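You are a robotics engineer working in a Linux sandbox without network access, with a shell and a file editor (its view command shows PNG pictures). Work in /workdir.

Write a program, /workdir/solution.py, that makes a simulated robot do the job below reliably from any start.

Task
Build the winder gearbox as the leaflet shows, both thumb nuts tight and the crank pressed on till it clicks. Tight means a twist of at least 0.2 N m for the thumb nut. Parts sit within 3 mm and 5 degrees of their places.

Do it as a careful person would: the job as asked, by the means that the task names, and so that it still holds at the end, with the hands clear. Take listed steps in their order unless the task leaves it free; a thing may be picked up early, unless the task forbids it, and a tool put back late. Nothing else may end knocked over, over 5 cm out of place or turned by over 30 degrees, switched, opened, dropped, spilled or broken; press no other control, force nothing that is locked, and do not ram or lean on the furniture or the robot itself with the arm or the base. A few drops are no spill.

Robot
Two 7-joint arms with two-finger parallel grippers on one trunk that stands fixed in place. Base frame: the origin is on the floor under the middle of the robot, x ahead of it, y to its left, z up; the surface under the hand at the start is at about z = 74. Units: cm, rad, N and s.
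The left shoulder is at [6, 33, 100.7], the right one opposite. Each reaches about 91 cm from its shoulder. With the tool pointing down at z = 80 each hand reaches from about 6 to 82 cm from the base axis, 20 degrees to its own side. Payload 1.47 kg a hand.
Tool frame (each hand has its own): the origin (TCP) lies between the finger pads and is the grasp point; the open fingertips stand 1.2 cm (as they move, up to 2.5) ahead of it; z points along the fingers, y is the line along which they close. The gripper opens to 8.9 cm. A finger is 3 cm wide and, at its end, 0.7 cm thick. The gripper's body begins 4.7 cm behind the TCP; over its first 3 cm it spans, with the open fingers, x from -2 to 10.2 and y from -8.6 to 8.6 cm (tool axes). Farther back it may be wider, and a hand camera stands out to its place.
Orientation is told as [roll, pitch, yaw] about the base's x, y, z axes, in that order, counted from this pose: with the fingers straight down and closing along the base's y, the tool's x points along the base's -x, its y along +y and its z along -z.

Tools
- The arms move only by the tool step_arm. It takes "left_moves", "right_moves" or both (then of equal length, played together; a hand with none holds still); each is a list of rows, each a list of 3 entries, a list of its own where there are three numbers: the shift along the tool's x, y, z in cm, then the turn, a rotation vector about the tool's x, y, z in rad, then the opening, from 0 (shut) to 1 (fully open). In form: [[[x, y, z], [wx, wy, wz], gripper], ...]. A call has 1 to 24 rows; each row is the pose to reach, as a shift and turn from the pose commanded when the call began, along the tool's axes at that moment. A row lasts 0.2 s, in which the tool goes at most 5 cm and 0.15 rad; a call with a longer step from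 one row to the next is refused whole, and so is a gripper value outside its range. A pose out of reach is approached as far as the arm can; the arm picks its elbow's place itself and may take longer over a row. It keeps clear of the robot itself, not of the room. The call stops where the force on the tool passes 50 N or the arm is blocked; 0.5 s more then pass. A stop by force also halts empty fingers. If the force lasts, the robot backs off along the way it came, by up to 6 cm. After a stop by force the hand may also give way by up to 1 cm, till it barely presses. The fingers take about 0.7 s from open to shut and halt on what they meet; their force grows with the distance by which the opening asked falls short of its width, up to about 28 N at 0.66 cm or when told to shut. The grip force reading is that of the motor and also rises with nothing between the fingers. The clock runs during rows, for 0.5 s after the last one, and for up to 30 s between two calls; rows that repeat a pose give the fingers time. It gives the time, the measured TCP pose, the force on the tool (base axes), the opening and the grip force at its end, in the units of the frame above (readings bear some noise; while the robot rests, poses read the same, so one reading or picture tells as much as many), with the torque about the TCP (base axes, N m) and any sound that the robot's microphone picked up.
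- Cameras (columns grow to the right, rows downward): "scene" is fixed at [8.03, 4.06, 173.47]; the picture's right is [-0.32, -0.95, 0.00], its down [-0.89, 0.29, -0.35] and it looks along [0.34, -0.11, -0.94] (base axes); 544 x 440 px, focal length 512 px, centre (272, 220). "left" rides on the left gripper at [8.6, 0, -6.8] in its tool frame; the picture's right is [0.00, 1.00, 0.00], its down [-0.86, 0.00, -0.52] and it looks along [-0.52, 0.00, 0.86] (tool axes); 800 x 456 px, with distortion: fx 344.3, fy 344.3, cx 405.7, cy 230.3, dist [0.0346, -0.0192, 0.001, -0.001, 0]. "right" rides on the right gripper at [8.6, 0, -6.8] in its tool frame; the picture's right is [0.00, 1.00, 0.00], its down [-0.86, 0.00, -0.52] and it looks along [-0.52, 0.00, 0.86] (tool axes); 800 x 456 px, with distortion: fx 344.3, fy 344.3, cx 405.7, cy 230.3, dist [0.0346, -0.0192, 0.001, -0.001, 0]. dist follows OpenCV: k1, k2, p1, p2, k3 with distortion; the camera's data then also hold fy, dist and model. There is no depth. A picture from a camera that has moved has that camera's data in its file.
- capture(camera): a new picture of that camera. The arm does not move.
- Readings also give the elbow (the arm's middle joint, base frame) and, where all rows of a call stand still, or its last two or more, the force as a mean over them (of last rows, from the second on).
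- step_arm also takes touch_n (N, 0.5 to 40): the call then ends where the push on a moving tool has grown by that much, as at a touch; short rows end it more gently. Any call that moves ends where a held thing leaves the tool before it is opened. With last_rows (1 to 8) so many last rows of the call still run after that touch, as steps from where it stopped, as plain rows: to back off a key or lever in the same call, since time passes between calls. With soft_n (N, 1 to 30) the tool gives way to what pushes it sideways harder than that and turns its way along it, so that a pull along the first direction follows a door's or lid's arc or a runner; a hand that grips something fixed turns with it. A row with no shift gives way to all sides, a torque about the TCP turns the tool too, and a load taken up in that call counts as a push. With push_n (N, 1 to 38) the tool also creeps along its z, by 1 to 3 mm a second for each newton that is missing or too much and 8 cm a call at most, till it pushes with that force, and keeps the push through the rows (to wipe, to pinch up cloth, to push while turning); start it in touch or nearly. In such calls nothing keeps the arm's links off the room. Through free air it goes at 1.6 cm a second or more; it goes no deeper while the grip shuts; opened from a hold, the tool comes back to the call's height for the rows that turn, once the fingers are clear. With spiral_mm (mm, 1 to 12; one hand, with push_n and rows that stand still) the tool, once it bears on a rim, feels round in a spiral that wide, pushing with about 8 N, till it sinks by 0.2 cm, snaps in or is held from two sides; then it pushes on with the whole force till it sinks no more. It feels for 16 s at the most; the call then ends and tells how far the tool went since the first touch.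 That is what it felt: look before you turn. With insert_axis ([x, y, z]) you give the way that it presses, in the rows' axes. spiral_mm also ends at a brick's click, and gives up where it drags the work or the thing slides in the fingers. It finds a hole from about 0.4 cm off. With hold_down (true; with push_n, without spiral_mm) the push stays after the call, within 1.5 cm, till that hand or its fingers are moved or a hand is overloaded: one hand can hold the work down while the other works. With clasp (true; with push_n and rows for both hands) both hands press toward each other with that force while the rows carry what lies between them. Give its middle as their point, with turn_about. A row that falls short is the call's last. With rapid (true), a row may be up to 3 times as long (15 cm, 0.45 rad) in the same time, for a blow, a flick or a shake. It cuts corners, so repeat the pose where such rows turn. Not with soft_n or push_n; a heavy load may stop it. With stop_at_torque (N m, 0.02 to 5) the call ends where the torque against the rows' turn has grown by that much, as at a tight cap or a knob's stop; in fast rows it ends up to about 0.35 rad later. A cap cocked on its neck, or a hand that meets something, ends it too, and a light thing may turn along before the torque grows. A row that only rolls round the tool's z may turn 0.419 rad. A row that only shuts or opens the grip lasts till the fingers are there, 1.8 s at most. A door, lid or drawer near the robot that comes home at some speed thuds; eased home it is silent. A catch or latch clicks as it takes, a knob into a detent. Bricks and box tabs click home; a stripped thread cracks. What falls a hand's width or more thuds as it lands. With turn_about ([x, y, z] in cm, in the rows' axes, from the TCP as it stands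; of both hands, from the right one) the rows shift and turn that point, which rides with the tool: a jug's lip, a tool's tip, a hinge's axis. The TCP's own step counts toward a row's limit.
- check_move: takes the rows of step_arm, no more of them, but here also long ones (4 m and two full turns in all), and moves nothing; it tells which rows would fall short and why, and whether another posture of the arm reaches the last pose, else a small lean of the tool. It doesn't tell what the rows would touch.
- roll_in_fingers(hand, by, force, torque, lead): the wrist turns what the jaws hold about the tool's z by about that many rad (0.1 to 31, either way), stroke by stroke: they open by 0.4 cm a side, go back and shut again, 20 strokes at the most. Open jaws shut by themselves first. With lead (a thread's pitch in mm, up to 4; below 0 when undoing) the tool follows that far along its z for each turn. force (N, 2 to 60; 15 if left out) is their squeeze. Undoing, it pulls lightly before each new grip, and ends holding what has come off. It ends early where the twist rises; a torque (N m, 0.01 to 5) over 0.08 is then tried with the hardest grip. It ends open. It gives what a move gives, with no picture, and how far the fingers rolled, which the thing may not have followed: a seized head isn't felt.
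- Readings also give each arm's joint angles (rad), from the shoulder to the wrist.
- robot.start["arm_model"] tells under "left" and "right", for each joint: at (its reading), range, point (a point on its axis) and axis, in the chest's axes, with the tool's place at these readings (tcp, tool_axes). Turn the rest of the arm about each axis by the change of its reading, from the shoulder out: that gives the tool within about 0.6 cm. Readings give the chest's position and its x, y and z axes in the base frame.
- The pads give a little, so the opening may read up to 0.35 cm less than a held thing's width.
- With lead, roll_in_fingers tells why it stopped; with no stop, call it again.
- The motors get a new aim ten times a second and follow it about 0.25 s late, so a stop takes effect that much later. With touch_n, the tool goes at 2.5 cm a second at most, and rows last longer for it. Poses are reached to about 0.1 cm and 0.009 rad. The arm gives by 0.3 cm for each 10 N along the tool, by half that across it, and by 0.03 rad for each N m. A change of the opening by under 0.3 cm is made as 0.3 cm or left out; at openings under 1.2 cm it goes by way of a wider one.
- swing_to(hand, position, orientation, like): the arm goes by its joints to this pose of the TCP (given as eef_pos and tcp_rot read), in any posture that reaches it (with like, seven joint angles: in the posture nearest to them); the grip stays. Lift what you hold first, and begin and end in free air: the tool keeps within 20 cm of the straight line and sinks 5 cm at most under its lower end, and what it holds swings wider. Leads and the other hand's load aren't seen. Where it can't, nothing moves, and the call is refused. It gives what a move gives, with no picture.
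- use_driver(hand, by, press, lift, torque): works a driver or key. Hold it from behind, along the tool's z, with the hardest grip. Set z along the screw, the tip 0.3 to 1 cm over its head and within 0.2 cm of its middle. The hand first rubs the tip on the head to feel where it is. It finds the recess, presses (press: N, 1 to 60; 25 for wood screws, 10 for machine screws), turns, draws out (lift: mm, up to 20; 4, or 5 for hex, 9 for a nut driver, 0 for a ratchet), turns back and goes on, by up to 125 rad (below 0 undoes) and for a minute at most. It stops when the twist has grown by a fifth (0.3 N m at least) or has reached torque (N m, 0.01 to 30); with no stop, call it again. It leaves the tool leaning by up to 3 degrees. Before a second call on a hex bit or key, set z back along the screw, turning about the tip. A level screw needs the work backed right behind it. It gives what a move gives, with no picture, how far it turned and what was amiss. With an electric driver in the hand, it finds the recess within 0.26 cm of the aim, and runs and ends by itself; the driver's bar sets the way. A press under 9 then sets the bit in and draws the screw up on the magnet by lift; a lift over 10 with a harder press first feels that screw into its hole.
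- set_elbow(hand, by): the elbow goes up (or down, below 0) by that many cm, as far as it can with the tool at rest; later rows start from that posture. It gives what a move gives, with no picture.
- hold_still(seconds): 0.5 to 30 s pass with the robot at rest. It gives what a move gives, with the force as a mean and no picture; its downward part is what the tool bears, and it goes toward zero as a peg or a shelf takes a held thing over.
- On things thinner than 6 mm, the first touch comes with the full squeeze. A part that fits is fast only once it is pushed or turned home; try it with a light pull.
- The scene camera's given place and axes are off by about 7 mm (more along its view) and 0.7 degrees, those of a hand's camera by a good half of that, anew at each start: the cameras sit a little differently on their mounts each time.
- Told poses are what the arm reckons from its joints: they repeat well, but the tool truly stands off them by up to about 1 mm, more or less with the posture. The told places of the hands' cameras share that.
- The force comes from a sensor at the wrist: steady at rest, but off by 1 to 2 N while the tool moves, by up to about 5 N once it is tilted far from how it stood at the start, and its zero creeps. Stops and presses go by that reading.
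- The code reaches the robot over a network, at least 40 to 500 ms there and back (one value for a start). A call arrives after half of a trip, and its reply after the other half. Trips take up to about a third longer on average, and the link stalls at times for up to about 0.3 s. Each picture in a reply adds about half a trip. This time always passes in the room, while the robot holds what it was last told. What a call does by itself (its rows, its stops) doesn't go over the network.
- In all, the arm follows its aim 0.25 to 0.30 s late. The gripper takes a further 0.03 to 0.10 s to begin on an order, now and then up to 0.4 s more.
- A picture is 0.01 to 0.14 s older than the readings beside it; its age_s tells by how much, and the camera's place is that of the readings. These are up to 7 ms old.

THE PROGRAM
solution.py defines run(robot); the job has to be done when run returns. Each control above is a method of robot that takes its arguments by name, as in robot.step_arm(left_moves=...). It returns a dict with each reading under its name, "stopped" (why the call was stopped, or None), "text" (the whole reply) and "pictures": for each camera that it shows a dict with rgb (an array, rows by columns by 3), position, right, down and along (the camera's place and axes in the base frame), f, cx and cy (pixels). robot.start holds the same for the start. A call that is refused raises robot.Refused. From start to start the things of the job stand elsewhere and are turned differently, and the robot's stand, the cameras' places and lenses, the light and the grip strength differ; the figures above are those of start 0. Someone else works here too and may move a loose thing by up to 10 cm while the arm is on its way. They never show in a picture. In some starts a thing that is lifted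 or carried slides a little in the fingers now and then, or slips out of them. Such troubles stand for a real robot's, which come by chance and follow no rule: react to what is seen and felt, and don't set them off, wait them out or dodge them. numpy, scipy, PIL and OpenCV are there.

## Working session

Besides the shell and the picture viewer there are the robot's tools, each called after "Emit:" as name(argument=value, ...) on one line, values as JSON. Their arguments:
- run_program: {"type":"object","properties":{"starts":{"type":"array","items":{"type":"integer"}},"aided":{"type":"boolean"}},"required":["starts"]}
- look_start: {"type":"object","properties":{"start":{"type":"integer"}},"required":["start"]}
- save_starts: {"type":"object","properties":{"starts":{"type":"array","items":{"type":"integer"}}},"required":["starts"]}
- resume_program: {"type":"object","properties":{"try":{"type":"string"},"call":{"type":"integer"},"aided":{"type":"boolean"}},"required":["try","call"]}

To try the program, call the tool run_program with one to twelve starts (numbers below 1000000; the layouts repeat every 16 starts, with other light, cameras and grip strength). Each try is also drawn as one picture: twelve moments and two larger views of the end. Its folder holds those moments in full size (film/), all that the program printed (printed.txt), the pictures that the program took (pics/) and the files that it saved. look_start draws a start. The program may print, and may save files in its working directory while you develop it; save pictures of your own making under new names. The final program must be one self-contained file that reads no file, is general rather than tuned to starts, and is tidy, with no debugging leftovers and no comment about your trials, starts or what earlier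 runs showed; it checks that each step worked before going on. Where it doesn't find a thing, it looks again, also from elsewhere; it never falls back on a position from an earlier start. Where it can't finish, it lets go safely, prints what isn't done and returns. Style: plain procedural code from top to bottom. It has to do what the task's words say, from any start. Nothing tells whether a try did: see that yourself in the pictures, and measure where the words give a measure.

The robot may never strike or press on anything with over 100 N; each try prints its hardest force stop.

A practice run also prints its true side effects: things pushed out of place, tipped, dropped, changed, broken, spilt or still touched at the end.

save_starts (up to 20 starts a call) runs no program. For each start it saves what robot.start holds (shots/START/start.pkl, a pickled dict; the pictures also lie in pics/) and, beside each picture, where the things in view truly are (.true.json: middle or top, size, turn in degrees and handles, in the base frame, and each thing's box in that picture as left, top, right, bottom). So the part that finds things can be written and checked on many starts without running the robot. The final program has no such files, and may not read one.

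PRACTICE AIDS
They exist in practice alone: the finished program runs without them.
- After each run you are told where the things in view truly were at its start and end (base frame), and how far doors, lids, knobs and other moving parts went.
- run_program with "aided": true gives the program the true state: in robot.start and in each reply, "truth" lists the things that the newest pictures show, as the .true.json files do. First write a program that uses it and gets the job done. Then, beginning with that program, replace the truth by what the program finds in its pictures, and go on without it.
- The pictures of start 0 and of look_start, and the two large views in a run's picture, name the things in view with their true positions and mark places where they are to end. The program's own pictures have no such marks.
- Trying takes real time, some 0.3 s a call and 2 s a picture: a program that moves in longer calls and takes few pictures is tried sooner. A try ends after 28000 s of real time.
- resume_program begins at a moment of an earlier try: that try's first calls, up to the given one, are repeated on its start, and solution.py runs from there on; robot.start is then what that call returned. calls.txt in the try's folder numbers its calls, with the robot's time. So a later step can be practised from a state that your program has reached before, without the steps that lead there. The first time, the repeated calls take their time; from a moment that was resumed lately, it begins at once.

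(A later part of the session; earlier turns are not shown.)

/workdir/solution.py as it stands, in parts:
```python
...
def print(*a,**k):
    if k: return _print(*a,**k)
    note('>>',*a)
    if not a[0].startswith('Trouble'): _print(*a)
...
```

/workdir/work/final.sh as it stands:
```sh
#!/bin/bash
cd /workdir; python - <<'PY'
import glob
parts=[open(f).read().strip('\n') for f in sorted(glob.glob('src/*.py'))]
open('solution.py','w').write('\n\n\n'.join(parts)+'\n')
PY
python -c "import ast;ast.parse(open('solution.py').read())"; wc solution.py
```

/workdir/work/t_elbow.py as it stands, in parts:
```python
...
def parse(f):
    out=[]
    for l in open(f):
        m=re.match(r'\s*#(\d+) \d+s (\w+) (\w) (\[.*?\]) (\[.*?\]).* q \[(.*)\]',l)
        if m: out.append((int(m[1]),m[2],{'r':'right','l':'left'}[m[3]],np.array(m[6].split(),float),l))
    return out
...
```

Emit:
run_program(starts=[480,482,484,485,486,487,489,490,491,492,494,495])

```text
start 480: the program ran to its end; ended at 1042 s after 450 calls; force stops 0; side effects: none; picture: runs/054_start480/film.png
truly, at the start (base frame, cm): crank gear middle [67.8, 23.0, 77.9], turned 9.0 degrees; double gear middle [48.2, 28.7, 77.0], turned 162.0 degrees; spool pinion middle [47.5, 18.3, 77.3], turned -5.0 degrees; ball bearing middle [32.3, -27.7, 74.4], turned 153.0 degrees; ball bearing middle [38.7, -14.9, 74.4], turned 76.0 degrees; ball bearing middle [32.0, -36.5, 74.4], turned 152.0 degrees; ball bearing middle [45.0, -31.0, 74.4], turned 55.0 degrees; ball bearing middle [52.0, -26.3, 74.4], turned -136.0 degrees; ball bearing middle [57.6, -9.4, 74.4], turned -50.0 degrees; bearing plate middle [37.5, 12.0, 74.4], turned -92.0 degrees; spacer tube middle [37.5, -6.1, 76.0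], turned 173.0 degrees; spacer tube middle [57.5, 12.8, 76.0], turned 134.0 degrees; thumb nut middle [28.1, -6.1, 74.6], turned -164.0 degrees; thumb nut middle [47.9, -43.2, 74.6], turned -137.0 degrees; crank middle [32.7, 27.9, 74.9], turned -94.0 degrees; gear holder middle [47.3, 16.4, 74.7], turned -87.0 degrees
truly, at the end (base frame, cm): crank gear middle [48.6, -3.3, 79.3], turned -156.0 degrees; double gear middle [48.7, -7.0, 78.3], turned 164.0 degrees; spool pinion middle [48.6, -10.6, 78.3], turned 28.0 degrees; ball bearing middle [48.6, -10.6, 80.8], turned -15.0 degrees; ball bearing middle [48.6, -7.0, 75.9], turned 135.0 degrees; ball bearing middle [48.6, -6.9, 80.8], turned -164.0 degrees; ball bearing middle [48.6, -3.3, 80.8], turned -105.0 degrees; ball bearing middle [48.6, -3.3, 75.9], turned -151.0 degrees; ball bearing middle [48.6, -10.6, 75.9], turned -75.0 degrees; bearing plate middle [48.6, -6.9, 80.4], turned -90.0 degrees; spacer tube middle [48.6, -15.2, 78.0], turned -52.0 degrees; spacer tube middle [48.6, 1.3, 78.0], turned -16.0 degrees; thumb nut middle [48.6, -15.1, 81.5], turned -114.0 degrees; thumb nut middle [48.6, 1.3, 81.5], turned 3.0 degrees; crank middle [48.6, -5.3, 84.3], turned -90.0 degrees; red bracket middle [44.0, 36.2, 75.0], turned -98.0 degrees
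truly, parts that move: brown mailer right inner wall turns from 90 (shut) to 0 (open) degrees: 0 at the start, 0 to 0 on the way, 0 at the end
The gearbox is built: both thumb nuts are tight and the crank has clicked.

start 482: the program ran to its end; ended at 1020 s after 480 calls; force stops 0; side effects: none; picture: runs/054_start482/film.png
truly, at the start (base frame, cm): crank gear middle [67.2, -0.9, 77.9], turned 98.0 degrees; double gear middle [39.1, -11.6, 77.0], turned -70.0 degrees; spool pinion middle [77.5, 14.6, 77.0], turned 176.0 degrees; ball bearing middle [71.8, -43.0, 74.4], turned 95.0 degrees; ball bearing middle [59.4, -53.5, 74.4], turned -38.0 degrees; ball bearing middle [56.8, -43.1, 74.4], turned 177.0 degrees; ball bearing middle [48.0, -54.1, 74.4], turned 16.0 degrees; ball bearing middle [46.7, -42.0, 74.4], turned -45.0 degrees; ball bearing middle [66.7, -23.2, 74.4], turned -157.0 degrees; bearing plate middle [48.7, 3.5, 74.4], turned -90.0 degrees; spacer tube middle [67.8, -17.2, 76.0], turned -149.0 degrees; spacer tube middle [69.3, 14.0, 76.0], turned -86.0 degrees; thumb nut middle [38.2, -22.5, 74.6], turned 168.0 degrees; thumb nut middle [55.4, -35.6, 74.6], turned -93.0 degrees; crank middle [40.8, -2.2, 74.9], turned 53.0 degrees; gear holder middle [59.2, 7.9, 74.7], turned -90.0 degrees
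truly, at the end (base frame, cm): crank gear middle [58.4, -13.4, 79.3], turned -98.0 degrees; double gear middle [58.4, -17.0, 78.3], turned -105.0 degrees; spool pinion middle [58.4, -20.6, 78.3], turned 3.0 degrees; ball bearing middle [58.4, -20.6, 80.8], turned -74.0 degrees; ball bearing middle [58.4, -17.0, 80.8], turned -40.0 degrees; ball bearing middle [58.5, -13.4, 80.8], turned -105.0 degrees; ball bearing middle [58.4, -13.4, 75.9], turned -47.0 degrees; ball bearing middle [58.4, -20.6, 75.9], turned 133.0 degrees; bearing plate middle [58.5, -17.0, 80.4], turned -90.0 degrees; spacer tube middle [58.4, -25.2, 78.0], turned 16.0 degrees; spacer tube middle [58.5, -8.8, 78.0], turned 108.0 degrees; thumb nut middle [58.5, -8.8, 81.5], turned 70.0 degrees; thumb nut middle [58.4, -25.2, 81.5], turned 73.0 degrees; crank middle [58.4, -15.5, 84.3], turned -90.0 degrees; gearbox base middle [58.5, -17.0, 77.8], turned -90.0 degrees
truly, parts that move: brown mailer right outer wall turns from 90 (shut) to 0 (open) degrees: 0 at the start, 0 to 0 on the way, 0 at the end; brown mailer right wall top turns from 90 (shut) to 0 (open) degrees: 0 at the start, 0 to 0 on the way, 0 at the end; brown mailer right front ear turns from 90 (shut) to 0 (open) degrees: -0 at the start, -0 to -0 on the way, -0 at the end
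The gearbox is built: both thumb nuts are tight and the crank has clicked.

start 484: the program ran to its end; ended at 985 s after 468 calls; force stops 0; side effects: none; picture: runs/054_start484/film.png
truly, at the start (base frame, cm): crank gear middle [62.0, 14.6, 76.1], turned 140.0 degrees; double gear middle [73.6, 12.1, 77.0], turned -76.0 degrees; spool pinion middle [66.9, 7.2, 77.0], turned 89.0 degrees; ball bearing middle [65.5, -13.0, 74.4], turned 169.0 degrees; ball bearing middle [34.3, -27.8, 74.4], turned -41.0 degrees; ball bearing middle [36.6, -12.7, 74.4], turned 129.0 degrees; ball bearing middle [58.6, -41.1, 74.4], turned 175.0 degrees; ball bearing middle [61.9, -33.0, 74.4], turned -70.0 degrees; ball bearing middle [41.4, -31.7, 74.4], turned -123.0 degrees; bearing plate middle [36.5, 6.7, 74.4], turned -100.0 degrees; spacer tube middle [45.2, -12.1, 76.0], turned 37.0 degrees; spacer tube middle [61.6, -22.1, 76.0], turned -55.0 degrees; thumb nut middle [38.6, -49.8, 74.6], turned -175.0 degrees; thumb nut middle [49.8, -37.0, 74.6], turned 139.0 degrees; crank middle [68.5, -1.7, 74.9], turned -79.0 degrees; gearbox base middle [53.5, -17.0, 77.8], turned -90.0 degrees
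truly, at the end (base frame, cm): crank gear middle [53.4, -13.5, 79.3], turned 21.0 degrees; double gear middle [53.4, -17.0, 78.3], turned -45.0 degrees; spool pinion middle [53.3, -20.7, 78.3], turned -124.0 degrees; ball bearing middle [53.3, -20.7, 75.9], turned -105.0 degrees; ball bearing middle [53.4, -17.0, 80.8], turned -25.0 degrees; ball bearing middle [53.4, -13.5, 80.8], turned 13.0 degrees; ball bearing middle [53.4, -13.5, 75.9], turned 128.0 degrees; ball bearing middle [53.4, -20.7, 80.8], turned 23.0 degrees; bearing plate middle [53.4, -17.0, 80.4], turned -90.0 degrees; spacer tube middle [53.5, -8.9, 78.0], turned -159.0 degrees; spacer tube middle [53.3, -25.2, 78.0], turned 50.0 degrees; thumb nut middle [53.5, -8.9, 81.5], turned -158.0 degrees; thumb nut middle [53.3, -25.3, 81.5], turned -51.0 degrees; crank middle [53.4, -15.5, 84.3], turned -91.0 degrees; brown mailer right front ear middle [35.6, 41.8, 74.1], turned to -0.0 degrees (shut 90.0, open 0.0); brown mailer right outer wall middle [44.5, 41.2, 74.1], turned to 0.0 degrees (shut 90.0, open 0.0)
truly, parts that move: brown mailer right front ear turns from 90 (shut) to 0 (open) degrees: -0 at the start, -0 to -0 on the way, -0 at the end; brown mailer right outer wall turns from 90 (shut) to 0 (open) degrees: 0 at the start, 0 to 0 on the way, 0 at the end; brown mailer right inner wall turns from 90 (shut) to 0 (open) degrees: 0 at the start, 0 to 0 on the way, 0 at the end
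The gearbox is built: both thumb nuts are tight and the crank has clicked.

start 485: the program ran to its end; ended at 968 s after 444 calls; force stops 0; side effects: none; picture: runs/054_start485/film.png
truly, at the start (base frame, cm): crank gear middle [34.6, 20.6, 77.9], turned -79.0 degrees; double gear middle [58.7, 6.6, 76.8], turned -150.0 degrees; spool pinion middle [35.9, 12.4, 77.0], turned 145.0 degrees; ball bearing middle [62.1, -25.2, 74.4], turned 37.0 degrees; ball bearing middle [51.8, -37.5, 74.4], turned 50.0 degrees; ball bearing middle [49.7, -24.2, 74.4], turned 71.0 degrees; ball bearing middle [41.3, -24.4, 74.4], turned 99.0 degrees; ball bearing middle [37.0, -16.6, 74.4], turned -90.0 degrees; ball bearing middle [44.8, -33.3, 74.4], turned -71.0 degrees; bearing plate middle [32.3, -4.2, 74.4], turned -119.0 degrees; spacer tube middle [55.0, 35.9, 76.0], turned -6.0 degrees; spacer tube middle [56.8, 31.6, 76.0], turned 164.0 degrees; thumb nut middle [62.2, -18.1, 74.6], turned -109.0 degrees; thumb nut middle [41.2, -39.6, 74.6], turned -153.0 degrees; crank middle [49.3, 11.5, 75.2], turned 17.0 degrees; gear holder middle [51.9, 16.9, 74.7], turned -75.0 degrees
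truly, at the end (base frame, cm): crank gear middle [48.4, -3.4, 79.3], turned 130.0 degrees; double gear middle [48.4, -7.0, 78.3], turned -172.0 degrees; spool pinion middle [48.4, -10.6, 78.3], turned -166.0 degrees; ball bearing middle [48.4, -10.6, 80.8], turned -160.0 degrees; ball bearing middle [48.4, -3.5, 80.8], turned 75.0 degrees; ball bearing middle [48.4, -7.0, 75.9], turned 49.0 degrees; ball bearing middle [48.4, -3.4, 75.9], turned -166.0 degrees; ball bearing middle [48.3, -10.6, 75.9], turned -22.0 degrees; ball bearing middle [48.4, -7.0, 80.8], turned 35.0 degrees; bearing plate middle [48.4, -7.0, 80.4], turned -91.0 degrees; spacer tube middle [48.5, 1.2, 78.0], turned 170.0 degrees; spacer tube middle [48.3, -15.2, 78.0], turned -16.0 degrees; thumb nut middle [48.3, -15.2, 81.5], turned 38.0 degrees; thumb nut middle [48.5, 1.2, 81.5], turned 161.0 degrees; crank middle [48.4, -5.5, 84.3], turned -90.0 degrees; brown mailer right inner wall middle [39.5, 44.8, 74.1], turned to 0.0 degrees (shut 90.0, open 0.0)
truly, parts that move: brown mailer right inner wall turns from 90 (shut) to 0 (open) degrees: 0 at the start, 0 to 0 on the way, 0 at the end
The gearbox is built: both thumb nuts are tight and the crank has clicked.

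start 486: the program ran to its end; ended at 1245 s after 544 calls; force stops 0; side effects: none; picture: runs/054_start486/film.png
truly, at the start (base frame, cm): crank gear middle [66.5, 11.5, 78.2], turned -142.0 degrees; double gear middle [54.3, 21.6, 77.0], turned -13.0 degrees; spool pinion middle [88.9, 18.1, 77.0], turned -157.0 degrees; ball bearing middle [64.9, -34.5, 74.4], turned -46.0 degrees; ball bearing middle [58.1, -36.4, 74.4], turned 11.0 degrees; ball bearing middle [76.7, -39.7, 74.4], turned -104.0 degrees; ball bearing middle [58.1, 2.2, 74.4], turned -178.0 degrees; ball bearing middle [79.8, -5.3, 74.4], turned 157.0 degrees; ball bearing middle [79.8, -24.0, 74.4], turned 28.0 degrees; bearing plate middle [51.8, -13.1, 74.4], turned 125.0 degrees; spacer tube middle [52.3, 1.4, 76.0], turned -48.0 degrees; spacer tube middle [66.6, 30.9, 76.0], turned -179.0 degrees; thumb nut middle [61.9, -26.6, 74.6], turned -167.0 degrees; thumb nut middle [79.4, -15.9, 74.6], turned -9.0 degrees; crank middle [54.8, 12.2, 74.9], turned 147.0 degrees; gear holder middle [70.0, 16.4, 74.7], turned -98.0 degrees
truly, at the end (base frame, cm): crank gear middle [68.5, -3.3, 79.3], turned 159.0 degrees; double gear middle [68.5, -6.9, 78.3], turned -79.0 degrees; spool pinion middle [68.5, -10.6, 78.3], turned -83.0 degrees; ball bearing middle [68.5, -3.3, 75.9], turned -161.0 degrees; ball bearing middle [68.5, -3.3, 80.8], turned 75.0 degrees; ball bearing middle [68.5, -10.6, 75.9], turned -179.0 degrees; ball bearing middle [68.5, -10.6, 80.8], turned -71.0 degrees; ball bearing middle [68.5, -6.9, 80.8], turned -2.0 degrees; bearing plate middle [68.5, -6.9, 80.4], turned 90.0 degrees; spacer tube middle [68.4, -15.1, 78.0], turned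 100.0 degrees; spacer tube middle [68.6, 1.3, 78.0], turned 1.0 degrees; thumb nut middle [68.4, -15.1, 81.5], turned 3.0 degrees; thumb nut middle [68.6, 1.3, 81.5], turned -48.0 degrees; crank middle [68.5, -5.3, 84.3], turned -90.0 degrees; brown mailer right inner wall middle [59.5, 44.9, 74.1], turned to 0.0 degrees (shut 90.0, open 0.0); brown mailer right wall top middle [59.5, 48.0, 74.1], turned to 0.0 degrees (shut 90.0, open 0.0)
truly, parts that move: brown mailer right front ear turns from 90 (shut) to 0 (open) degrees: -0 at the start, -0 to -0 on the way, -0 at the end; brown mailer right inner wall turns from 90 (shut) to 0 (open) degrees: 0 at the start, 0 to 0 on the way, 0 at the end; brown mailer right wall top turns from 90 (shut) to 0 (open) degrees: 0 at the start, 0 to 0 on the way, 0 at the end; brown mailer right outer wall turns from 90 (shut) to 0 (open) degrees: 0 at the start, 0 to 0 on the way, 0 at the end
The gearbox is built: both thumb nuts are tight and the crank has clicked.

start 487: the program ran to its end; ended at 1259 s after 611 calls; force stops 0; side effects: none; picture: runs/054_start487/film.png
truly, at the start (base frame, cm): crank gear middle [76.3, 16.9, 78.2], turned 136.0 degrees; double gear middle [53.7, -8.3, 77.0], turned -172.0 degrees; spool pinion middle [78.8, -5.6, 77.0], turned 74.0 degrees; ball bearing middle [63.9, -29.2, 74.4], turned 156.0 degrees; ball bearing middle [89.2, -37.8, 74.4], turned -65.0 degrees; ball bearing middle [60.4, -3.9, 74.4], turned -88.0 degrees; ball bearing middle [70.6, -28.9, 74.4], turned -172.0 degrees; ball bearing middle [65.7, -46.1, 74.4], turned -73.0 degrees; ball bearing middle [79.4, -11.4, 74.4], turned 44.0 degrees; bearing plate middle [56.4, 18.3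, 74.4], turned -129.0 degrees; spacer tube middle [57.0, -27.7, 76.0], turned 21.0 degrees; spacer tube middle [68.8, 13.1, 76.3], turned 155.0 degrees; thumb nut middle [72.1, -47.2, 74.6], turned 169.0 degrees; thumb nut middle [72.1, -34.1, 74.6], turned 95.0 degrees; crank middle [53.4, 4.2, 74.9], turned 63.0 degrees; gear holder middle [73.3, 13.2, 74.7], turned -81.0 degrees
truly, at the end (base frame, cm): crank gear middle [68.5, -8.4, 79.3], turned 106.0 degrees; double gear middle [68.5, -12.0, 78.3], turned 177.0 degrees; spool pinion middle [68.5, -15.6, 78.3], turned -88.0 degrees; ball bearing middle [68.5, -8.4, 75.9], turned -135.0 degrees; ball bearing middle [68.5, -8.4, 80.8], turned -15.0 degrees; ball bearing middle [68.4, -15.6, 75.9], turned -165.0 degrees; ball bearing middle [68.5, -15.6, 80.8], turned 164.0 degrees; ball bearing middle [68.5, -12.0, 80.8], turned 75.0 degrees; bearing plate middle [68.5, -12.0, 80.4], turned -90.0 degrees; spacer tube middle [68.5, -20.1, 78.0], turned -159.0 degrees; spacer tube middle [68.5, -3.7, 78.0], turned 99.0 degrees; thumb nut middle [68.5, -3.8, 81.5], turned -96.0 degrees; thumb nut middle [68.5, -20.2, 81.5], turned -97.0 degrees; crank middle [68.5, -10.4, 84.3], turned -90.0 degrees; brown mailer right front ear middle [50.6, 46.8, 74.1], turned to -0.0 degrees (shut 90.0, open 0.0); brown mailer front wall middle [50.5, 59.0, 74.1], turned to 0.0 degrees (shut 90.0, open 0.0)
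truly, parts that move: brown mailer right front ear turns from 90 (shut) to 0 (open) degrees: -0 at the start, -0 to -0 on the way, -0 at the end; brown mailer front wall turns from 90 (shut) to 0 (open) degrees: 0 at the start, 0 to 0 on the way, 0 at the end
The gearbox is built: both thumb nuts are tight and the crank has clicked.

start 489: the program ran to its end; ended at 1170 s after 460 calls; force stops 0; side effects: none; picture: runs/054_start489/film.png
truly, at the start (base frame, cm): crank gear middle [60.9, 33.6, 77.9], turned -70.0 degrees; double gear middle [43.1, -6.0, 77.0], turned -126.0 degrees; spool pinion middle [62.9, 8.9, 77.0], turned -93.0 degrees; ball bearing middle [47.1, -27.9, 74.4], turned 175.0 degrees; ball bearing middle [44.4, -13.3, 74.4], turned -5.0 degrees; ball bearing middle [53.1, -26.9, 74.4], turned -59.0 degrees; ball bearing middle [64.7, -11.8, 74.4], turned -14.0 degrees; ball bearing middle [60.6, -22.7, 74.4], turned -141.0 degrees; ball bearing middle [36.7, -26.0, 74.4], turned 154.0 degrees; bearing plate middle [42.6, 10.5, 74.4], turned 96.0 degrees; spacer tube middle [34.1, 5.3, 76.0], turned -82.0 degrees; spacer tube middle [62.3, -7.4, 76.0], turned -43.0 degrees; thumb nut middle [34.0, -12.3, 74.6], turned -73.0 degrees; thumb nut middle [70.6, -43.7, 74.6], turned 137.0 degrees; crank middle [42.7, 29.0, 74.9], turned -88.0 degrees; gearbox base middle [53.5, -7.0, 77.8], turned -90.0 degrees
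truly, at the end (base frame, cm): crank gear middle [53.5, -3.4, 79.3], turned 110.0 degrees; double gear middle [53.5, -7.0, 78.3], turned 170.0 degrees; spool pinion middle [53.5, -10.6, 78.3], turned -43.0 degrees; ball bearing middle [53.5, -7.0, 80.8], turned 172.0 degrees; ball bearing middle [53.5, -10.6, 75.9], turned -41.0 degrees; ball bearing middle [53.5, -10.6, 80.8], turned 105.0 degrees; ball bearing middle [53.5, -3.4, 75.9], turned 44.0 degrees; ball bearing middle [53.5, -3.4, 80.8], turned 52.0 degrees; bearing plate middle [53.5, -7.0, 80.4], turned 90.0 degrees; spacer tube middle [53.5, 1.2, 78.0], turned 143.0 degrees; spacer tube middle [53.5, -15.2, 78.0], turned 107.0 degrees; thumb nut middle [53.5, -15.2, 81.5], turned 144.0 degrees; thumb nut middle [53.5, 1.2, 81.5], turned -133.0 degrees; crank middle [53.5, -5.4, 84.3], turned -90.0 degrees; red bracket middle [49.0, 36.2, 75.0], turned -98.0 degrees; blue pulley middle [57.5, 43.2, 75.0], turned -90.0 degrees
truly, parts that move: brown mailer right front ear turns from 90 (shut) to 0 (open) degrees: -0 at the start, -0 to -0 on the way, -0 at the end; brown mailer right inner wall turns from 90 (shut) to 0 (open) degrees: 0 at the start, 0 to 0 on the way, 0 at the end
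The gearbox is built: both thumb nuts are tight and the crank has clicked.

start 490: the program ran to its end; ended at 1022 s after 509 calls; force stops 0; side effects: none; picture: runs/054_start490/film.png
truly, at the start (base frame, cm): crank gear middle [38.9, -10.6, 77.9], turned 113.0 degrees; double gear middle [72.7, 19.9, 77.0], turned 35.0 degrees; spool pinion middle [64.7, 32.5, 77.0], turned -71.0 degrees; ball bearing middle [74.7, -34.0, 74.4], turned 9.0 degrees; ball bearing middle [68.0, -34.1, 74.4], turned -160.0 degrees; ball bearing middle [61.7, 2.7, 74.4], turned 162.0 degrees; ball bearing middle [58.7, -39.2, 74.4], turned -123.0 degrees; ball bearing middle [57.7, -26.4, 74.4], turned 141.0 degrees; bearing plate middle [38.8, 24.1, 74.4], turned -46.0 degrees; spacer tube middle [66.4, 20.8, 76.0], turned 49.0 degrees; spacer tube middle [34.3, 0.3, 76.0], turned 153.0 degrees; thumb nut middle [63.1, -9.8, 74.6], turned 150.0 degrees; thumb nut middle [47.1, -22.9, 74.6], turned 64.0 degrees; crank middle [53.7, 22.5, 75.2], turned -108.0 degrees; gear holder middle [54.5, 18.7, 74.7], turned -87.0 degrees; red bracket middle [49.0, 36.2, 75.0], turned -98.0 degrees
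truly, at the end (base frame, cm): crank gear middle [53.6, -3.5, 79.3], turned -6.0 degrees; double gear middle [53.6, -7.0, 78.3], turned 44.0 degrees; spool pinion middle [53.6, -10.7, 78.3], turned -61.0 degrees; ball bearing middle [53.6, -3.5, 80.8], turned 15.0 degrees; ball bearing middle [53.6, -3.5, 75.9], turned 14.0 degrees; ball bearing middle [53.6, -10.7, 80.8], turned -98.0 degrees; ball bearing middle [53.6, -10.7, 75.9], turned 82.0 degrees; ball bearing middle [53.7, -7.0, 80.8], turned -108.0 degrees; bearing plate middle [53.6, -7.1, 80.4], turned -90.0 degrees; spacer tube middle [53.6, 1.1, 78.0], turned -116.0 degrees; spacer tube middle [53.6, -15.3, 78.0], turned 18.0 degrees; thumb nut middle [53.6, -15.3, 81.5], turned 2.0 degrees; thumb nut middle [53.6, 1.1, 81.5], turned -52.0 degrees; crank middle [53.6, -5.5, 84.3], turned -90.0 degrees; brown mailer right front ear middle [35.6, 51.8, 74.1], turned to -0.0 degrees (shut 90.0, open 0.0); brown mailer right inner wall middle [44.5, 44.8, 74.1], turned to 0.0 degrees (shut 90.0, open 0.0)
truly, parts that move: brown mailer right inner wall turns from 90 (shut) to 0 (open) degrees: 0 at the start, 0 to 0 on the way, 0 at the end; brown mailer right front ear turns from 90 (shut) to 0 (open) degrees: -0 at the start, -0 to -0 on the way, -0 at the end; brown mailer right wall top turns from 90 (shut) to 0 (open) degrees: 0 at the start, 0 to 0 on the way, 0 at the end
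The gearbox is built: both thumb nuts are tight and the crank has clicked.

start 491: the program ran to its end; ended at 1028 s after 479 calls; force stops 0; side effects: none; picture: runs/054_start491/film.png
truly, at the start (base frame, cm): crank gear middle [86.3, 21.2, 77.9], turned -180.0 degrees; double gear middle [57.5, 20.2, 77.3], turned 135.0 degrees; spool pinion middle [70.5, 20.3, 75.1], turned 111.0 degrees; ball bearing middle [64.3, -31.4, 74.4], turned 95.0 degrees; ball bearing middle [42.8, -14.1, 74.4], turned -52.0 degrees; ball bearing middle [71.6, -15.1, 74.4], turned -161.0 degrees; ball bearing middle [47.4, -26.4, 74.4], turned -86.0 degrees; ball bearing middle [66.5, -41.9, 74.4], turned -177.0 degrees; ball bearing middle [69.7, -28.2, 74.4], turned -107.0 degrees; bearing plate middle [49.5, -3.3, 74.4], turned 86.0 degrees; spacer tube middle [72.7, 25.4, 76.0], turned -54.0 degrees; spacer tube middle [71.2, 5.0, 76.0], turned -115.0 degrees; thumb nut middle [66.2, -22.2, 74.6], turned -72.0 degrees; thumb nut middle [54.1, -30.0, 74.6], turned 22.0 degrees; crank middle [48.6, 30.0, 74.9], turned 132.0 degrees; gearbox base middle [63.5, -7.0, 77.8], turned -90.0 degrees
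truly, at the end (base frame, cm): crank gear middle [63.6, -3.4, 79.3], turned -30.0 degrees; double gear middle [63.6, -7.0, 78.3], turned 150.0 degrees; spool pinion middle [63.6, -10.6, 78.3], turned -29.0 degrees; ball bearing middle [63.6, -10.6, 80.8], turned -84.0 degrees; ball bearing middle [63.6, -10.6, 75.9], turned 124.0 degrees; ball bearing middle [63.6, -7.0, 80.8], turned -85.0 degrees; ball bearing middle [63.6, -3.4, 80.8], turned 35.0 degrees; ball bearing middle [63.6, -3.4, 75.9], turned 71.0 degrees; bearing plate middle [63.6, -7.0, 80.4], turned 90.0 degrees; spacer tube middle [63.6, 1.2, 78.0], turned 139.0 degrees; spacer tube middle [63.6, -15.2, 78.0], turned -54.0 degrees; thumb nut middle [63.6, -15.2, 81.5], turned 99.0 degrees; thumb nut middle [63.6, 1.2, 81.5], turned -96.0 degrees; crank middle [63.6, -5.4, 84.3], turned -89.0 degrees; brown mailer right inner wall middle [54.5, 44.8, 74.1], turned to 0.0 degrees (shut 90.0, open 0.0); brown mailer right wall top middle [54.5, 48.0, 74.1], turned to 0.0 degrees (shut 90.0, open 0.0)
truly, parts that move: brown mailer right front ear turns from 90 (shut) to 0 (open) degrees: -0 at the start, -0 to -0 on the way, -0 at the end; brown mailer right inner wall turns from 90 (shut) to 0 (open) degrees: 0 at the start, 0 to 0 on the way, 0 at the end; brown mailer right wall top turns from 90 (shut) to 0 (open) degrees: 0 at the start, 0 to 0 on the way, 0 at the end
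The gearbox is built: both thumb nuts are tight and the crank has clicked.

start 492: the program ran to its end; ended at 1241 s after 601 calls; force stops 0; side effects: none; picture: runs/054_start492/film.png
truly, at the start (base frame, cm): crank gear middle [66.9, 24.3, 78.2], turned -58.0 degrees; double gear middle [72.5, 12.1, 77.0], turned -38.0 degrees; spool pinion middle [73.5, -5.5, 77.0], turned 124.0 degrees; ball bearing middle [54.7, -6.2, 74.4], turned 158.0 degrees; ball bearing middle [66.0, -28.8, 74.4], turned 16.0 degrees; ball bearing middle [53.0, -35.2, 74.4], turned -122.0 degrees; ball bearing middle [74.6, 2.6, 74.4], turned -164.0 degrees; ball bearing middle [73.9, -30.5, 74.4], turned -63.0 degrees; ball bearing middle [74.6, -16.9, 74.4], turned 90.0 degrees; bearing plate middle [53.7, 19.9, 74.4], turned 93.0 degrees; spacer tube middle [59.8, 24.3, 76.3], turned -107.0 degrees; spacer tube middle [73.2, 23.6, 76.0], turned 117.0 degrees; thumb nut middle [43.5, -22.8, 74.6], turned -153.0 degrees; thumb nut middle [55.7, -23.5, 74.6], turned -145.0 degrees; crank middle [45.4, 13.6, 74.9], turned 24.0 degrees; gearbox base middle [63.5, -7.0, 77.8], turned -90.0 degrees
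truly, at the end (base frame, cm): crank gear middle [63.7, -3.4, 79.3], turned -49.0 degrees; double gear middle [63.6, -7.0, 78.3], turned -24.0 degrees; spool pinion middle [63.6, -10.6, 78.3], turned -42.0 degrees; ball bearing middle [63.6, -10.6, 75.9], turned 105.0 degrees; ball bearing middle [63.7, -3.4, 75.9], turned -165.0 degrees; ball bearing middle [63.7, -7.0, 80.8], turned -107.0 degrees; ball bearing middle [63.7, -3.4, 80.8], turned -75.0 degrees; ball bearing middle [63.6, -10.6, 80.8], turned -66.0 degrees; bearing plate middle [63.6, -7.0, 80.4], turned 89.0 degrees; spacer tube middle [63.6, -15.2, 78.0], turned 44.0 degrees; spacer tube middle [63.7, 1.2, 78.0], turned -49.0 degrees; thumb nut middle [63.7, 1.2, 81.5], turned -151.0 degrees; thumb nut middle [63.6, -15.2, 81.5], turned -3.0 degrees; crank middle [63.7, -5.5, 84.3], turned -89.0 degrees; red bracket middle [59.0, 36.2, 75.0], turned -98.0 degrees
truly, parts that move: brown mailer right front ear turns from 90 (shut) to 0 (open) degrees: -0 at the start, -0 to -0 on the way, -0 at the end
The gearbox is built: both thumb nuts are tight and the crank has clicked.

start 494: the program ran to its end; ended at 1060 s after 474 calls; force stops 0; side effects: none; picture: runs/054_start494/film.png
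truly, at the start (base frame, cm): crank gear middle [34.9, 20.2, 77.9], turned 19.0 degrees; double gear middle [66.6, 19.0, 77.0], turned 167.0 degrees; spool pinion middle [54.0, 6.8, 77.3], turned -35.0 degrees; ball bearing middle [41.0, -13.7, 74.4], turned -53.0 degrees; ball bearing middle [61.5, -42.9, 74.4], turned -19.0 degrees; ball bearing middle [43.4, -20.3, 74.4], turned 82.0 degrees; ball bearing middle [42.7, -53.9, 74.4], turned -137.0 degrees; ball bearing middle [59.0, -33.6, 74.4], turned 4.0 degrees; ball bearing middle [47.0, -38.5, 74.4], turned 100.0 degrees; bearing plate middle [42.4, 1.9, 74.4], turned -90.0 degrees; spacer tube middle [46.5, 18.1, 76.0], turned 121.0 degrees; spacer tube middle [61.3, -13.1, 76.0], turned 138.0 degrees; thumb nut middle [44.5, -30.1, 74.6], turned 21.0 degrees; thumb nut middle [34.5, -35.4, 74.6], turned -33.0 degrees; crank middle [34.8, -6.7, 74.9], turned 64.0 degrees; gear holder middle [55.4, 8.2, 74.7], turned -94.0 degrees
truly, at the end (base frame, cm): crank gear middle [53.5, -13.5, 79.3], turned -128.0 degrees; double gear middle [53.5, -17.0, 78.3], turned -46.0 degrees; spool pinion middle [53.5, -20.7, 78.3], turned 90.0 degrees; ball bearing middle [53.5, -17.1, 80.8], turned -7.0 degrees; ball bearing middle [53.5, -20.7, 75.9], turned 44.0 degrees; ball bearing middle [53.6, -13.5, 80.8], turned 104.0 degrees; ball bearing middle [53.5, -13.5, 75.9], turned -166.0 degrees; ball bearing middle [53.5, -20.7, 80.8], turned -76.0 degrees; bearing plate middle [53.5, -17.0, 80.4], turned -91.0 degrees; spacer tube middle [53.6, -8.9, 78.0], turned -29.0 degrees; spacer tube middle [53.4, -25.2, 78.0], turned -73.0 degrees; thumb nut middle [53.4, -25.2, 81.5], turned 172.0 degrees; thumb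 nut middle [53.6, -8.8, 81.5], turned -122.0 degrees; crank middle [53.5, -15.5, 84.3], turned -91.0 degrees; brown mailer right front ear middle [35.6, 41.8, 74.1], turned to -0.0 degrees (shut 90.0, open 0.0); brown mailer right outer wall middle [44.5, 41.2, 74.1], turned to 0.0 degrees (shut 90.0, open 0.0)
truly, parts that move: brown mailer right front ear turns from 90 (shut) to 0 (open) degrees: -0 at the start, -0 to -0 on the way, -0 at the end; brown mailer right outer wall turns from 90 (shut) to 0 (open) degrees: 0 at the start, 0 to 0 on the way, 0 at the end; brown mailer right inner wall turns from 90 (shut) to 0 (open) degrees: 0 at the start, 0 to 0 on the way, 0 at the end; brown mailer right wall top turns from 90 (shut) to 0 (open) degrees: 0 at the start, 0 to 0 on the way, 0 at the end
The gearbox is built: both thumb nuts are tight and the crank has clicked.

start 495: the program ran to its end; ended at 1108 s after 505 calls; force stops 0; side effects: none; picture: runs/054_start495/film.png
truly, at the start (base frame, cm): crank gear middle [43.3, 9.5, 77.9], turned 84.0 degrees; double gear middle [55.5, 29.0, 77.0], turned 178.0 degrees; spool pinion middle [75.5, 29.1, 77.0], turned -167.0 degrees; ball bearing middle [55.5, -30.5, 74.4], turned 5.0 degrees; ball bearing middle [57.1, -23.3, 74.4], turned -119.0 degrees; ball bearing middle [60.3, -43.0, 74.4], turned -72.0 degrees; ball bearing middle [50.7, -17.6, 74.4], turned -57.0 degrees; ball bearing middle [74.4, -43.0, 74.4], turned -124.0 degrees; ball bearing middle [63.2, -30.3, 74.4], turned -130.0 degrees; bearing plate middle [52.9, 15.3, 74.4], turned -90.0 degrees; spacer tube middle [84.8, 15.4, 76.0], turned -95.0 degrees; spacer tube middle [73.3, 2.5, 76.0],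 turned 38.0 degrees; thumb nut middle [55.3, -40.7, 74.6], turned -15.0 degrees; thumb nut middle [70.0, -33.7, 74.6], turned 0.0 degrees; crank middle [51.1, -6.0, 74.9], turned 74.0 degrees; gear holder middle [64.2, 17.9, 74.7], turned -90.0 degrees
truly, at the end (base frame, cm): crank gear middle [63.5, -3.4, 79.3], turned -67.0 degrees; double gear middle [63.4, -6.9, 78.3], turned -168.0 degrees; spool pinion middle [63.4, -10.6, 78.3], turned -57.0 degrees; ball bearing middle [63.4, -10.6, 80.8], turned -173.0 degrees; ball bearing middle [63.4, -7.0, 80.8], turned -45.0 degrees; ball bearing middle [63.4, -10.6, 75.9], turned -75.0 degrees; ball bearing middle [63.5, -3.4, 80.8], turned 19.0 degrees; ball bearing middle [63.5, -3.4, 75.9], turned 43.0 degrees; bearing plate middle [63.5, -7.0, 80.4], turned -91.0 degrees; spacer tube middle [63.5, 1.2, 78.0], turned 55.0 degrees; spacer tube middle [63.4, -15.2, 78.0], turned 172.0 degrees; thumb nut middle [63.6, 1.2, 81.5], turned -61.0 degrees; thumb nut middle [63.4, -15.2, 81.5], turned -176.0 degrees; crank middle [63.5, -5.4, 84.3], turned -90.0 degrees; brown mailer right front ear middle [45.6, 51.8, 74.1], turned to -0.0 degrees (shut 90.0, open 0.0); brown mailer right inner wall middle [54.5, 44.9, 74.1], turned to 0.0 degrees (shut 90.0, open 0.0)
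truly, parts that move: brown mailer right front ear turns from 90 (shut) to 0 (open) degrees: -0 at the start, -0 to -0 on the way, -0 at the end; brown mailer right inner wall turns from 90 (shut) to 0 (open) degrees: 0 at the start, 0 to 0 on the way, 0 at the end
The gearbox is built: both thumb nuts are tight and the crank has clicked.
```

```bash
cd /workdir; for d in runs/054_*; do echo $d; grep -E "^>> Tr|^>> While|CPU|CRASH|REFUSED" $d/log.txt | cut -c1-200 | uniq -c; grep -hoE "roll .*" $d/log.txt | grep -oE "(rose to the torque[^|]{0,30}|slip, at about [0-9.]+ N m)" | tr '\n' ';' | cut -c1-200; echo; done; grep oom /sys/fs/cgroup/memory.events 2>/dev/null
```

```text
runs/054_start480
      1 CPU 83.301184131
rose to the torque asked for fingers rolled: 4.0;rose to the torque asked for fingers rolled: 4.0;

runs/054_start482
      1 >> Trouble: the bearing has slipped out of the fingers.
      1 CPU 73.525039839
rose to the torque asked for fingers rolled: 4.9;rose to the torque asked for fingers rolled: 3.4;

runs/054_start484
      1 >> Trouble: the bearing is not where it was.
      1 CPU 81.711980321
rose to the torque asked for fingers rolled: 4.5;rose to the torque asked for fingers rolled: 3.4;

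runs/054_start485
      1 >> Trouble: the bearing has slipped out of the fingers.
      1 >> Trouble: the fingers met 1.4 cm where the double gear has 1.0.
      1 CPU 70.787798348
rose to the torque asked for fingers rolled: 6.2;rose to the torque asked for fingers rolled: 4.0;

runs/054_start486
      1 CPU 103.971988342
rose to the torque asked for fingers rolled: 5.4;rose to the torque asked for fingers rolled: 6.9;

runs/054_start487
      2 >> Trouble: the bearing has slipped out of the fingers.
      1 >> Trouble: the crank gear does not go in.
      1 >> Trouble: the bearing has slipped out of the fingers.
      1 CPU 107.352308139
rose to the torque asked for fingers rolled: 5.4;rose to the torque asked for fingers rolled: 3.9;

runs/054_start489
      1 >> Trouble: the bearing is not where it was.
      1 >> Trouble: the bearing has slipped out of the fingers.
      1 CPU 66.180709763
rose to the torque asked for fingers rolled: 4.6;rose to the torque asked for fingers rolled: 4.7;

runs/054_start490
      1 >> Trouble: the plate has slipped out of the fingers.
      1 >> Trouble: the bearing has slipped out of the fingers.
      1 >> Trouble: the bearing is not where it was.
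      1 >> Trouble: the bearing has slipped out of the fingers.
      1 >> Trouble: the fingers met something at the crank.
      1 CPU 78.959684641
rose to the torque asked for fingers rolled: 5.2;rose to the torque asked for fingers rolled: 4.0;

runs/054_start491
      1 CPU 76.4744788
rose to the torque asked for fingers rolled: 4.9;rose to the torque asked for fingers rolled: 4.3;

runs/054_start492
      1 >> Trouble: the crank gear has slipped out of the fingers.
      3 >> Trouble: the bearing has slipped out of the fingers.
      1 >> Trouble: the thumb nut is not where it was.
      1 >> Trouble: the crank has slipped out of the fingers.
      1 >> Trouble: the fingers met something at the crank.
      1 CPU 113.571429066
rose to the torque asked for fingers rolled: 5.3;rose to the torque asked for fingers rolled: 8.5;

runs/054_start494
      1 >> Trouble: the double gear has slipped out of the fingers.
      1   swing_to REFUSED it found no way there; nothing moved {'hand': 'right', 'position': array([ 46.577, -17.04 ,  91.585]), 'orientation': array([-0.   ,  0.   , -1.572]), 'like': array([ 0.711, -0.053,
      1   swing_to REFUSED it found no way there; nothing moved {'hand': 'right', 'position': array([ 41.183, -13.626,  87.462]), 'orientation': array([ 0.   , -0.3  ,  0.523]), 'like': array([ 1.308, -0.355,
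      1 CPU 76.910244772
rose to the torque asked for fingers rolled: 5.6;rose to the torque asked for fingers rolled: 0.2;

runs/054_start495
      1 CPU 85.040807425
rose to the torque asked for fingers rolled: 4.9;rose to the torque asked for fingers rolled: 8.2;
```

View /workdir/runs/054_start487/film.png

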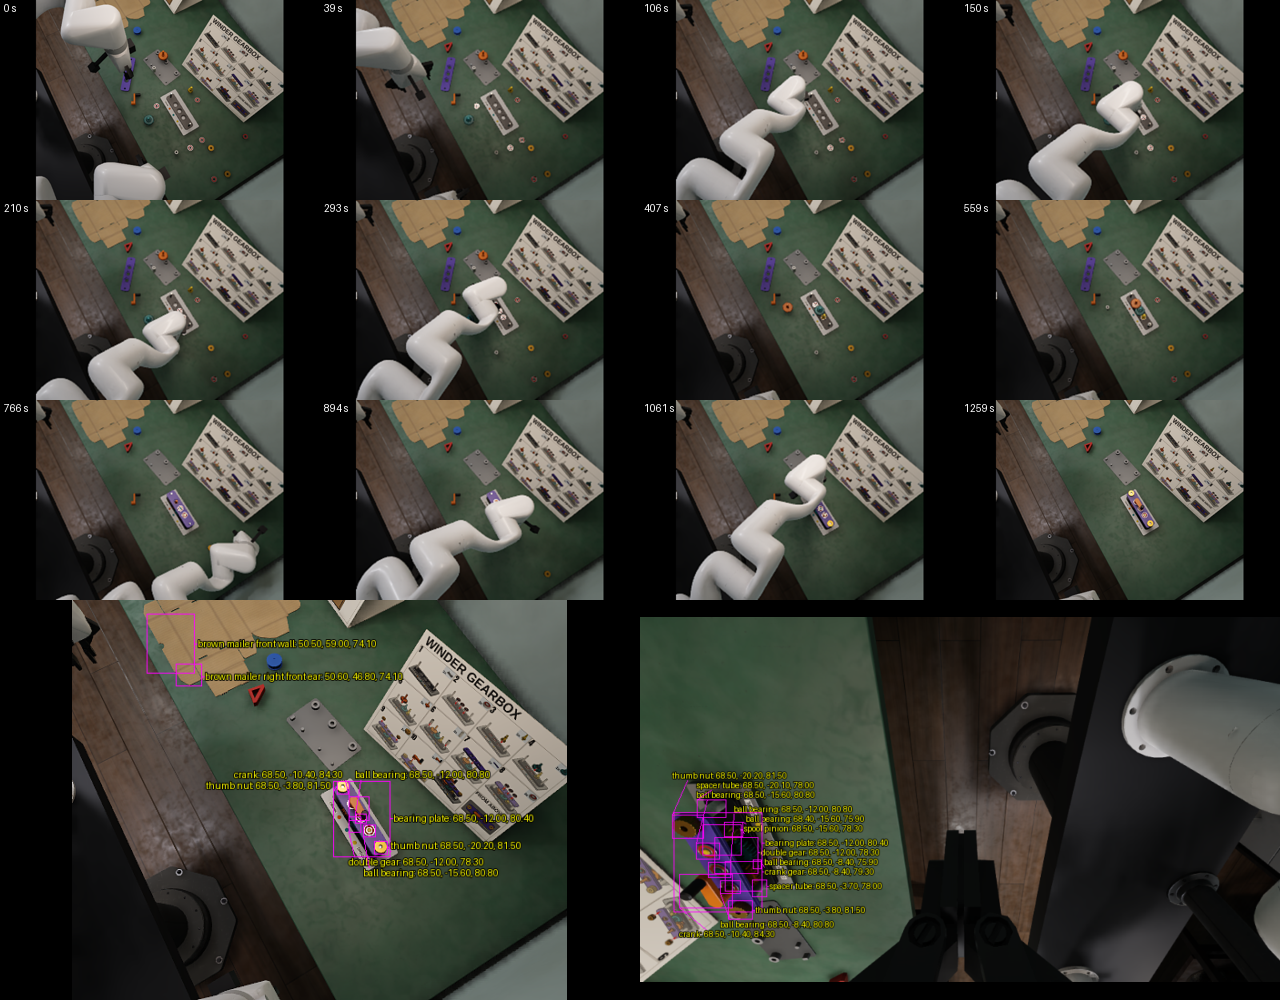

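```bash
cd /workdir && grep -E " roll |TOP off|CHECKPOINT 1[234]" runs/054_start494/log.txt | tail -12 | cut -c1-520; echo; grep -B14 -A6 "crank gear does not go in" runs/054_start487/log.txt | cut -c1-210; grep -E "fit crank gear|held (was|now)" runs/054_start487/log.txt | sed -n 1,3p >/dev/null
```

```text
   TOP off 0.004
CHECKPOINT 12 call 373
  #395 740s roll r [53.42, -25.25, 84.15] [0.012, 0.013, -0.164] F [-0.4, -0.1, 0.2] Mz 0.01 w 4.12 {'by': 31, 'force': 15, 'torque': 0.3, 'lead': 1.25}  fingers rolled: 17.977 | strokes: 7 q [ 1.206  0.456 -1.112  2.136  0.559  0.881  3.063]
  #396 783s roll r [53.38, -25.28, 84.11] [0.007, -0.009, 1.269] F [-0.6, 0.2, 0.1] Mz -0.01 w 4.12 {'by': 31, 'force': 15, 'torque': 0.3, 'lead': 1.25} the twist at the wrist rose to the torque asked for fingers rolled: 5.69 | strokes: 5 q [ 0.812  0.267 -0.672  2.166  0.251  0.784  1.848]
   TOP off 0.01
CHECKPOINT 13 call 402
  #424 892s roll r [53.67, -8.89, 83.78] [0.008, -0.005, 0.187] F [-0.7, 0.1, 0.1] Mz 0.01 w 4.12 {'by': 31, 'force': 15, 'torque': 0.3, 'lead': 1.25}  fingers rolled: 19.199 | strokes: 7 q [ 1.255  0.543 -0.88   1.934  0.538  0.908  3.058]
  #425 971s roll r [53.55, -8.85, 83.76] [-0.004, 0.012, -2.54] F [-0.7, -0.1, 0.1] Mz 0.0 w 4.04 {'by': 31, 'force': 15, 'torque': 0.3, 'lead': 1.25}  fingers rolled: 8.186 | strokes: 9 q [ 0.485  0.361 -0.017  1.967  0.016  0.803 -0.145]
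  #426 983s roll r [53.56, -8.86, 83.76] [-0.005, 0.01, -2.82] F [-0.4, -0.1, 0.1] Mz 0.01 w 4.12 {'by': 31, 'force': 15, 'torque': 0.3, 'lead': 1.25} the twist at the wrist rose to the torque asked for fingers rolled: 0.297 | strokes: 2 q [ 0.52   0.361 -0.056  1.967  0.033  0.803  0.126]
   TOP off 0.01
CHECKPOINT 14 call 432
   TOP off 0.169

   held now [0.027 0.012 7.391] [-0.  0. -1.] -1.048
   base moves [-0.016 -0.001] 0.0014
  #238 425s step r [68.47, -8.16, 91.83] [-0.002, -0.002, 1.574] F [0.3, -0.1, -0.5] Mz 0.0 w 0.95    q [ 0.454  0.792 -0.138  1.037  0.103  1.318  1.901]
  #239 429s step r [68.44, -8.27, 84.32] [0.0, -0.002, 1.573] F [0.2, -0.3, 0.0] Mz -0.01 w 0.95 {'touch_n': 4}   q [ 0.461  0.838 -0.134  1.173  0.112  1.136  1.89 ]
   goal [68.446 -8.26  82.791]
  #240 432s step r [68.48, -8.24, 83.65] [-0.002, 0.0, 1.573] F [0.2, 0.1, 0.8] Mz 0.0 w 0.95 {'touch_n': 3} stopped in row 10 (right hand): the force on the tool changed by as much as was asked  q [ 0.461  0.8
  #241 437s step r [68.46, -8.22, 83.62] [-0.005, 0.002, 1.572] F [0.7, 0.2, 3.0] Mz 0.01 w 0.95 {'push_n': 3.5}   q [ 0.466  0.845 -0.141  1.183  0.113  1.115  1.892]
  #242 439s step r [68.52, -8.22, 83.61] [-0.007, 0.004, 1.573] F [0.4, -0.2, 0.8] Mz 0.0 w 0.95 {'touch_n': 3} stopped in row 4 (right hand): the force on the tool changed by as much as was asked  q [ 0.468  0
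  #243 444s step r [68.5, -8.19, 83.61] [-0.002, 0.004, 1.576] F [1.0, 0.4, 3.2] Mz 0.02 w 0.95 {'push_n': 3.5}   q [ 0.468  0.852 -0.145  1.173  0.115  1.124  1.89 ]
  #244 446s step r [68.55, -8.25, 83.61] [-0.005, 0.007, 1.576] F [0.8, 0.1, 1.4] Mz 0.01 w 0.95 {'touch_n': 4} stopped in row 6 (right hand): the force on the tool changed by as much as was asked  q [ 0.469  0
  #245 452s step r [68.54, -8.21, 83.6] [-0.005, 0.005, 1.573] F [0.7, 0.5, 3.6] Mz 0.02 w 0.95 {'push_n': 4.5}   q [ 0.471  0.852 -0.148  1.175  0.117  1.121  1.89 ]
  #246 454s step r [68.56, -8.21, 83.59] [-0.002, 0.003, 1.573] F [0.7, 0.0, 1.1] Mz 0.0 w 0.95 {'touch_n': 6} stopped in row 7 (right hand): the force on the tool changed by as much as was asked  q [ 0.469  0.
  #247 459s step r [68.55, -8.08, 83.53] [-0.007, 0.0, 1.578] F [0.4, 1.3, 6.6] Mz 0.03 w 0.95 {'push_n': 6.5}   q [ 0.473  0.852 -0.15   1.176  0.122  1.115  1.883]
  #248 461s step r [68.49, -8.07, 83.52] [-0.007, 0.0, 1.578] F [0.2, 0.6, 1.4] Mz 0.0 w 0.95 {'touch_n': 7} stopped in row 7 (right hand): the force on the tool changed by as much as was asked  q [ 0.475  0.84
>> Trouble: the crank gear does not go in.
  #249 463s step r [68.48, -8.32, 91.71] [0.002, -0.004, 1.569] F [0.2, -0.3, -0.5] Mz 0.0 w 0.95    q [ 0.463  0.794 -0.157  1.038  0.12   1.318  1.895]
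FIT crank gear [-3.63  0.    1.4 ] right
  #250 464s swin r [61.39, -8.27, 91.84] [-0.003, 0.0, 1.569] F [0.2, 0.3, -0.1] Mz 0.0 w 0.95    q [ 0.552  0.506 -0.169  1.504  0.089  1.134  1.939]
  view 51 right
   held was [0.027 0.012 7.391] [-0.  0. -1.] -1.048 tool-aim [-0.158  0.056  0.031]
     fit crank gear 0.82 [0.089 0.025 7.391] [-0. -0. -1.] -1.048
```

```bash
cd /workdir && work/final.sh && cp solution.py work/final_055.py && rm -rf work/src_055 && cp -r src work/src_055 && awk 'length>130{print "long: "FNR}' solution.py; (python -m pyflakes solution.py 2>&1 || true) | head; python - <<'EOF'
import ast,re
s=open('/workdir/solution.py').read(); t=ast.parse(s)
names=[n.name for n in t.body if isinstance(n,(ast.FunctionDef,ast.ClassDef))]
for n in t.body:
    if isinstance(n,ast.Assign):
        for x in ast.walk(n.targets[0]):
            if isinstance(x,ast.Name): names.append(x.id)
loads={x.id for x in ast.walk(t) if isinstance(x,ast.Name) and isinstance(x.ctx,ast.Load)}
print('unused',[n for n in names if n not in loads], 'dups',[n for n in set(names) if names.count(n)>1])
import builtins
for f in [n for n in t.body if isinstance(n,ast.FunctionDef)]:
    st={x.id for x in ast.walk(f) if isinstance(x,ast.Name) and isinstance(x.ctx,ast.Store)}|{a.arg for x in ast.walk(f) if isinstance(x,ast.arguments) for a in x.args+x.posonlyargs+x.kwonlyargs+[y for y in (x.vararg,x.kwarg) if y]}|{x.name for x in ast.walk(f) if isinstance(x,(ast.FunctionDef,ast.ExceptHandler))}
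    ld={x.id for x in ast.walk(f) if isinstance(x,ast.Name) and isinstance(x.ctx,ast.Load)}
    un=[n for n in st-ld if n and n!='_' and n!=f.name]
    und=[n for n in ld-st if n not in names and not hasattr(builtins,n) and n not in ('np','cv2','re','itertools','least_squares','Rotation')]
    if un or und: print(f.name,'unused',un,'undefined',und)
print(re.findall(r'.*(?:open\(|pickle|truth|debug|TODO|sleep|layout|trial).*',s))
print(re.findall(r'.*print\(.*',s))
EOF
```

```text
  2168  13904 107838 solution.py
python3.13: No module named pyflakes
unused ['run'] dups []
[]
['def footprint(points):', '            heights = np.maximum(heights, footprint(points) * np.float32(points[:, 2].max()))', '        other[widened(footprint(points), 1.0) > 0] = 0', '                print(f"While drawing back: {trouble}.")', '            print(f"Trouble: {trouble}.")', '        print("Not fitted: " + ", ".join(step[0] for step in left) + ".")', '        print("The gearbox is built: both thumb nuts are tight and the crank has clicked.")', '            print(f"The {hand} hand could not be cleared.")']
```

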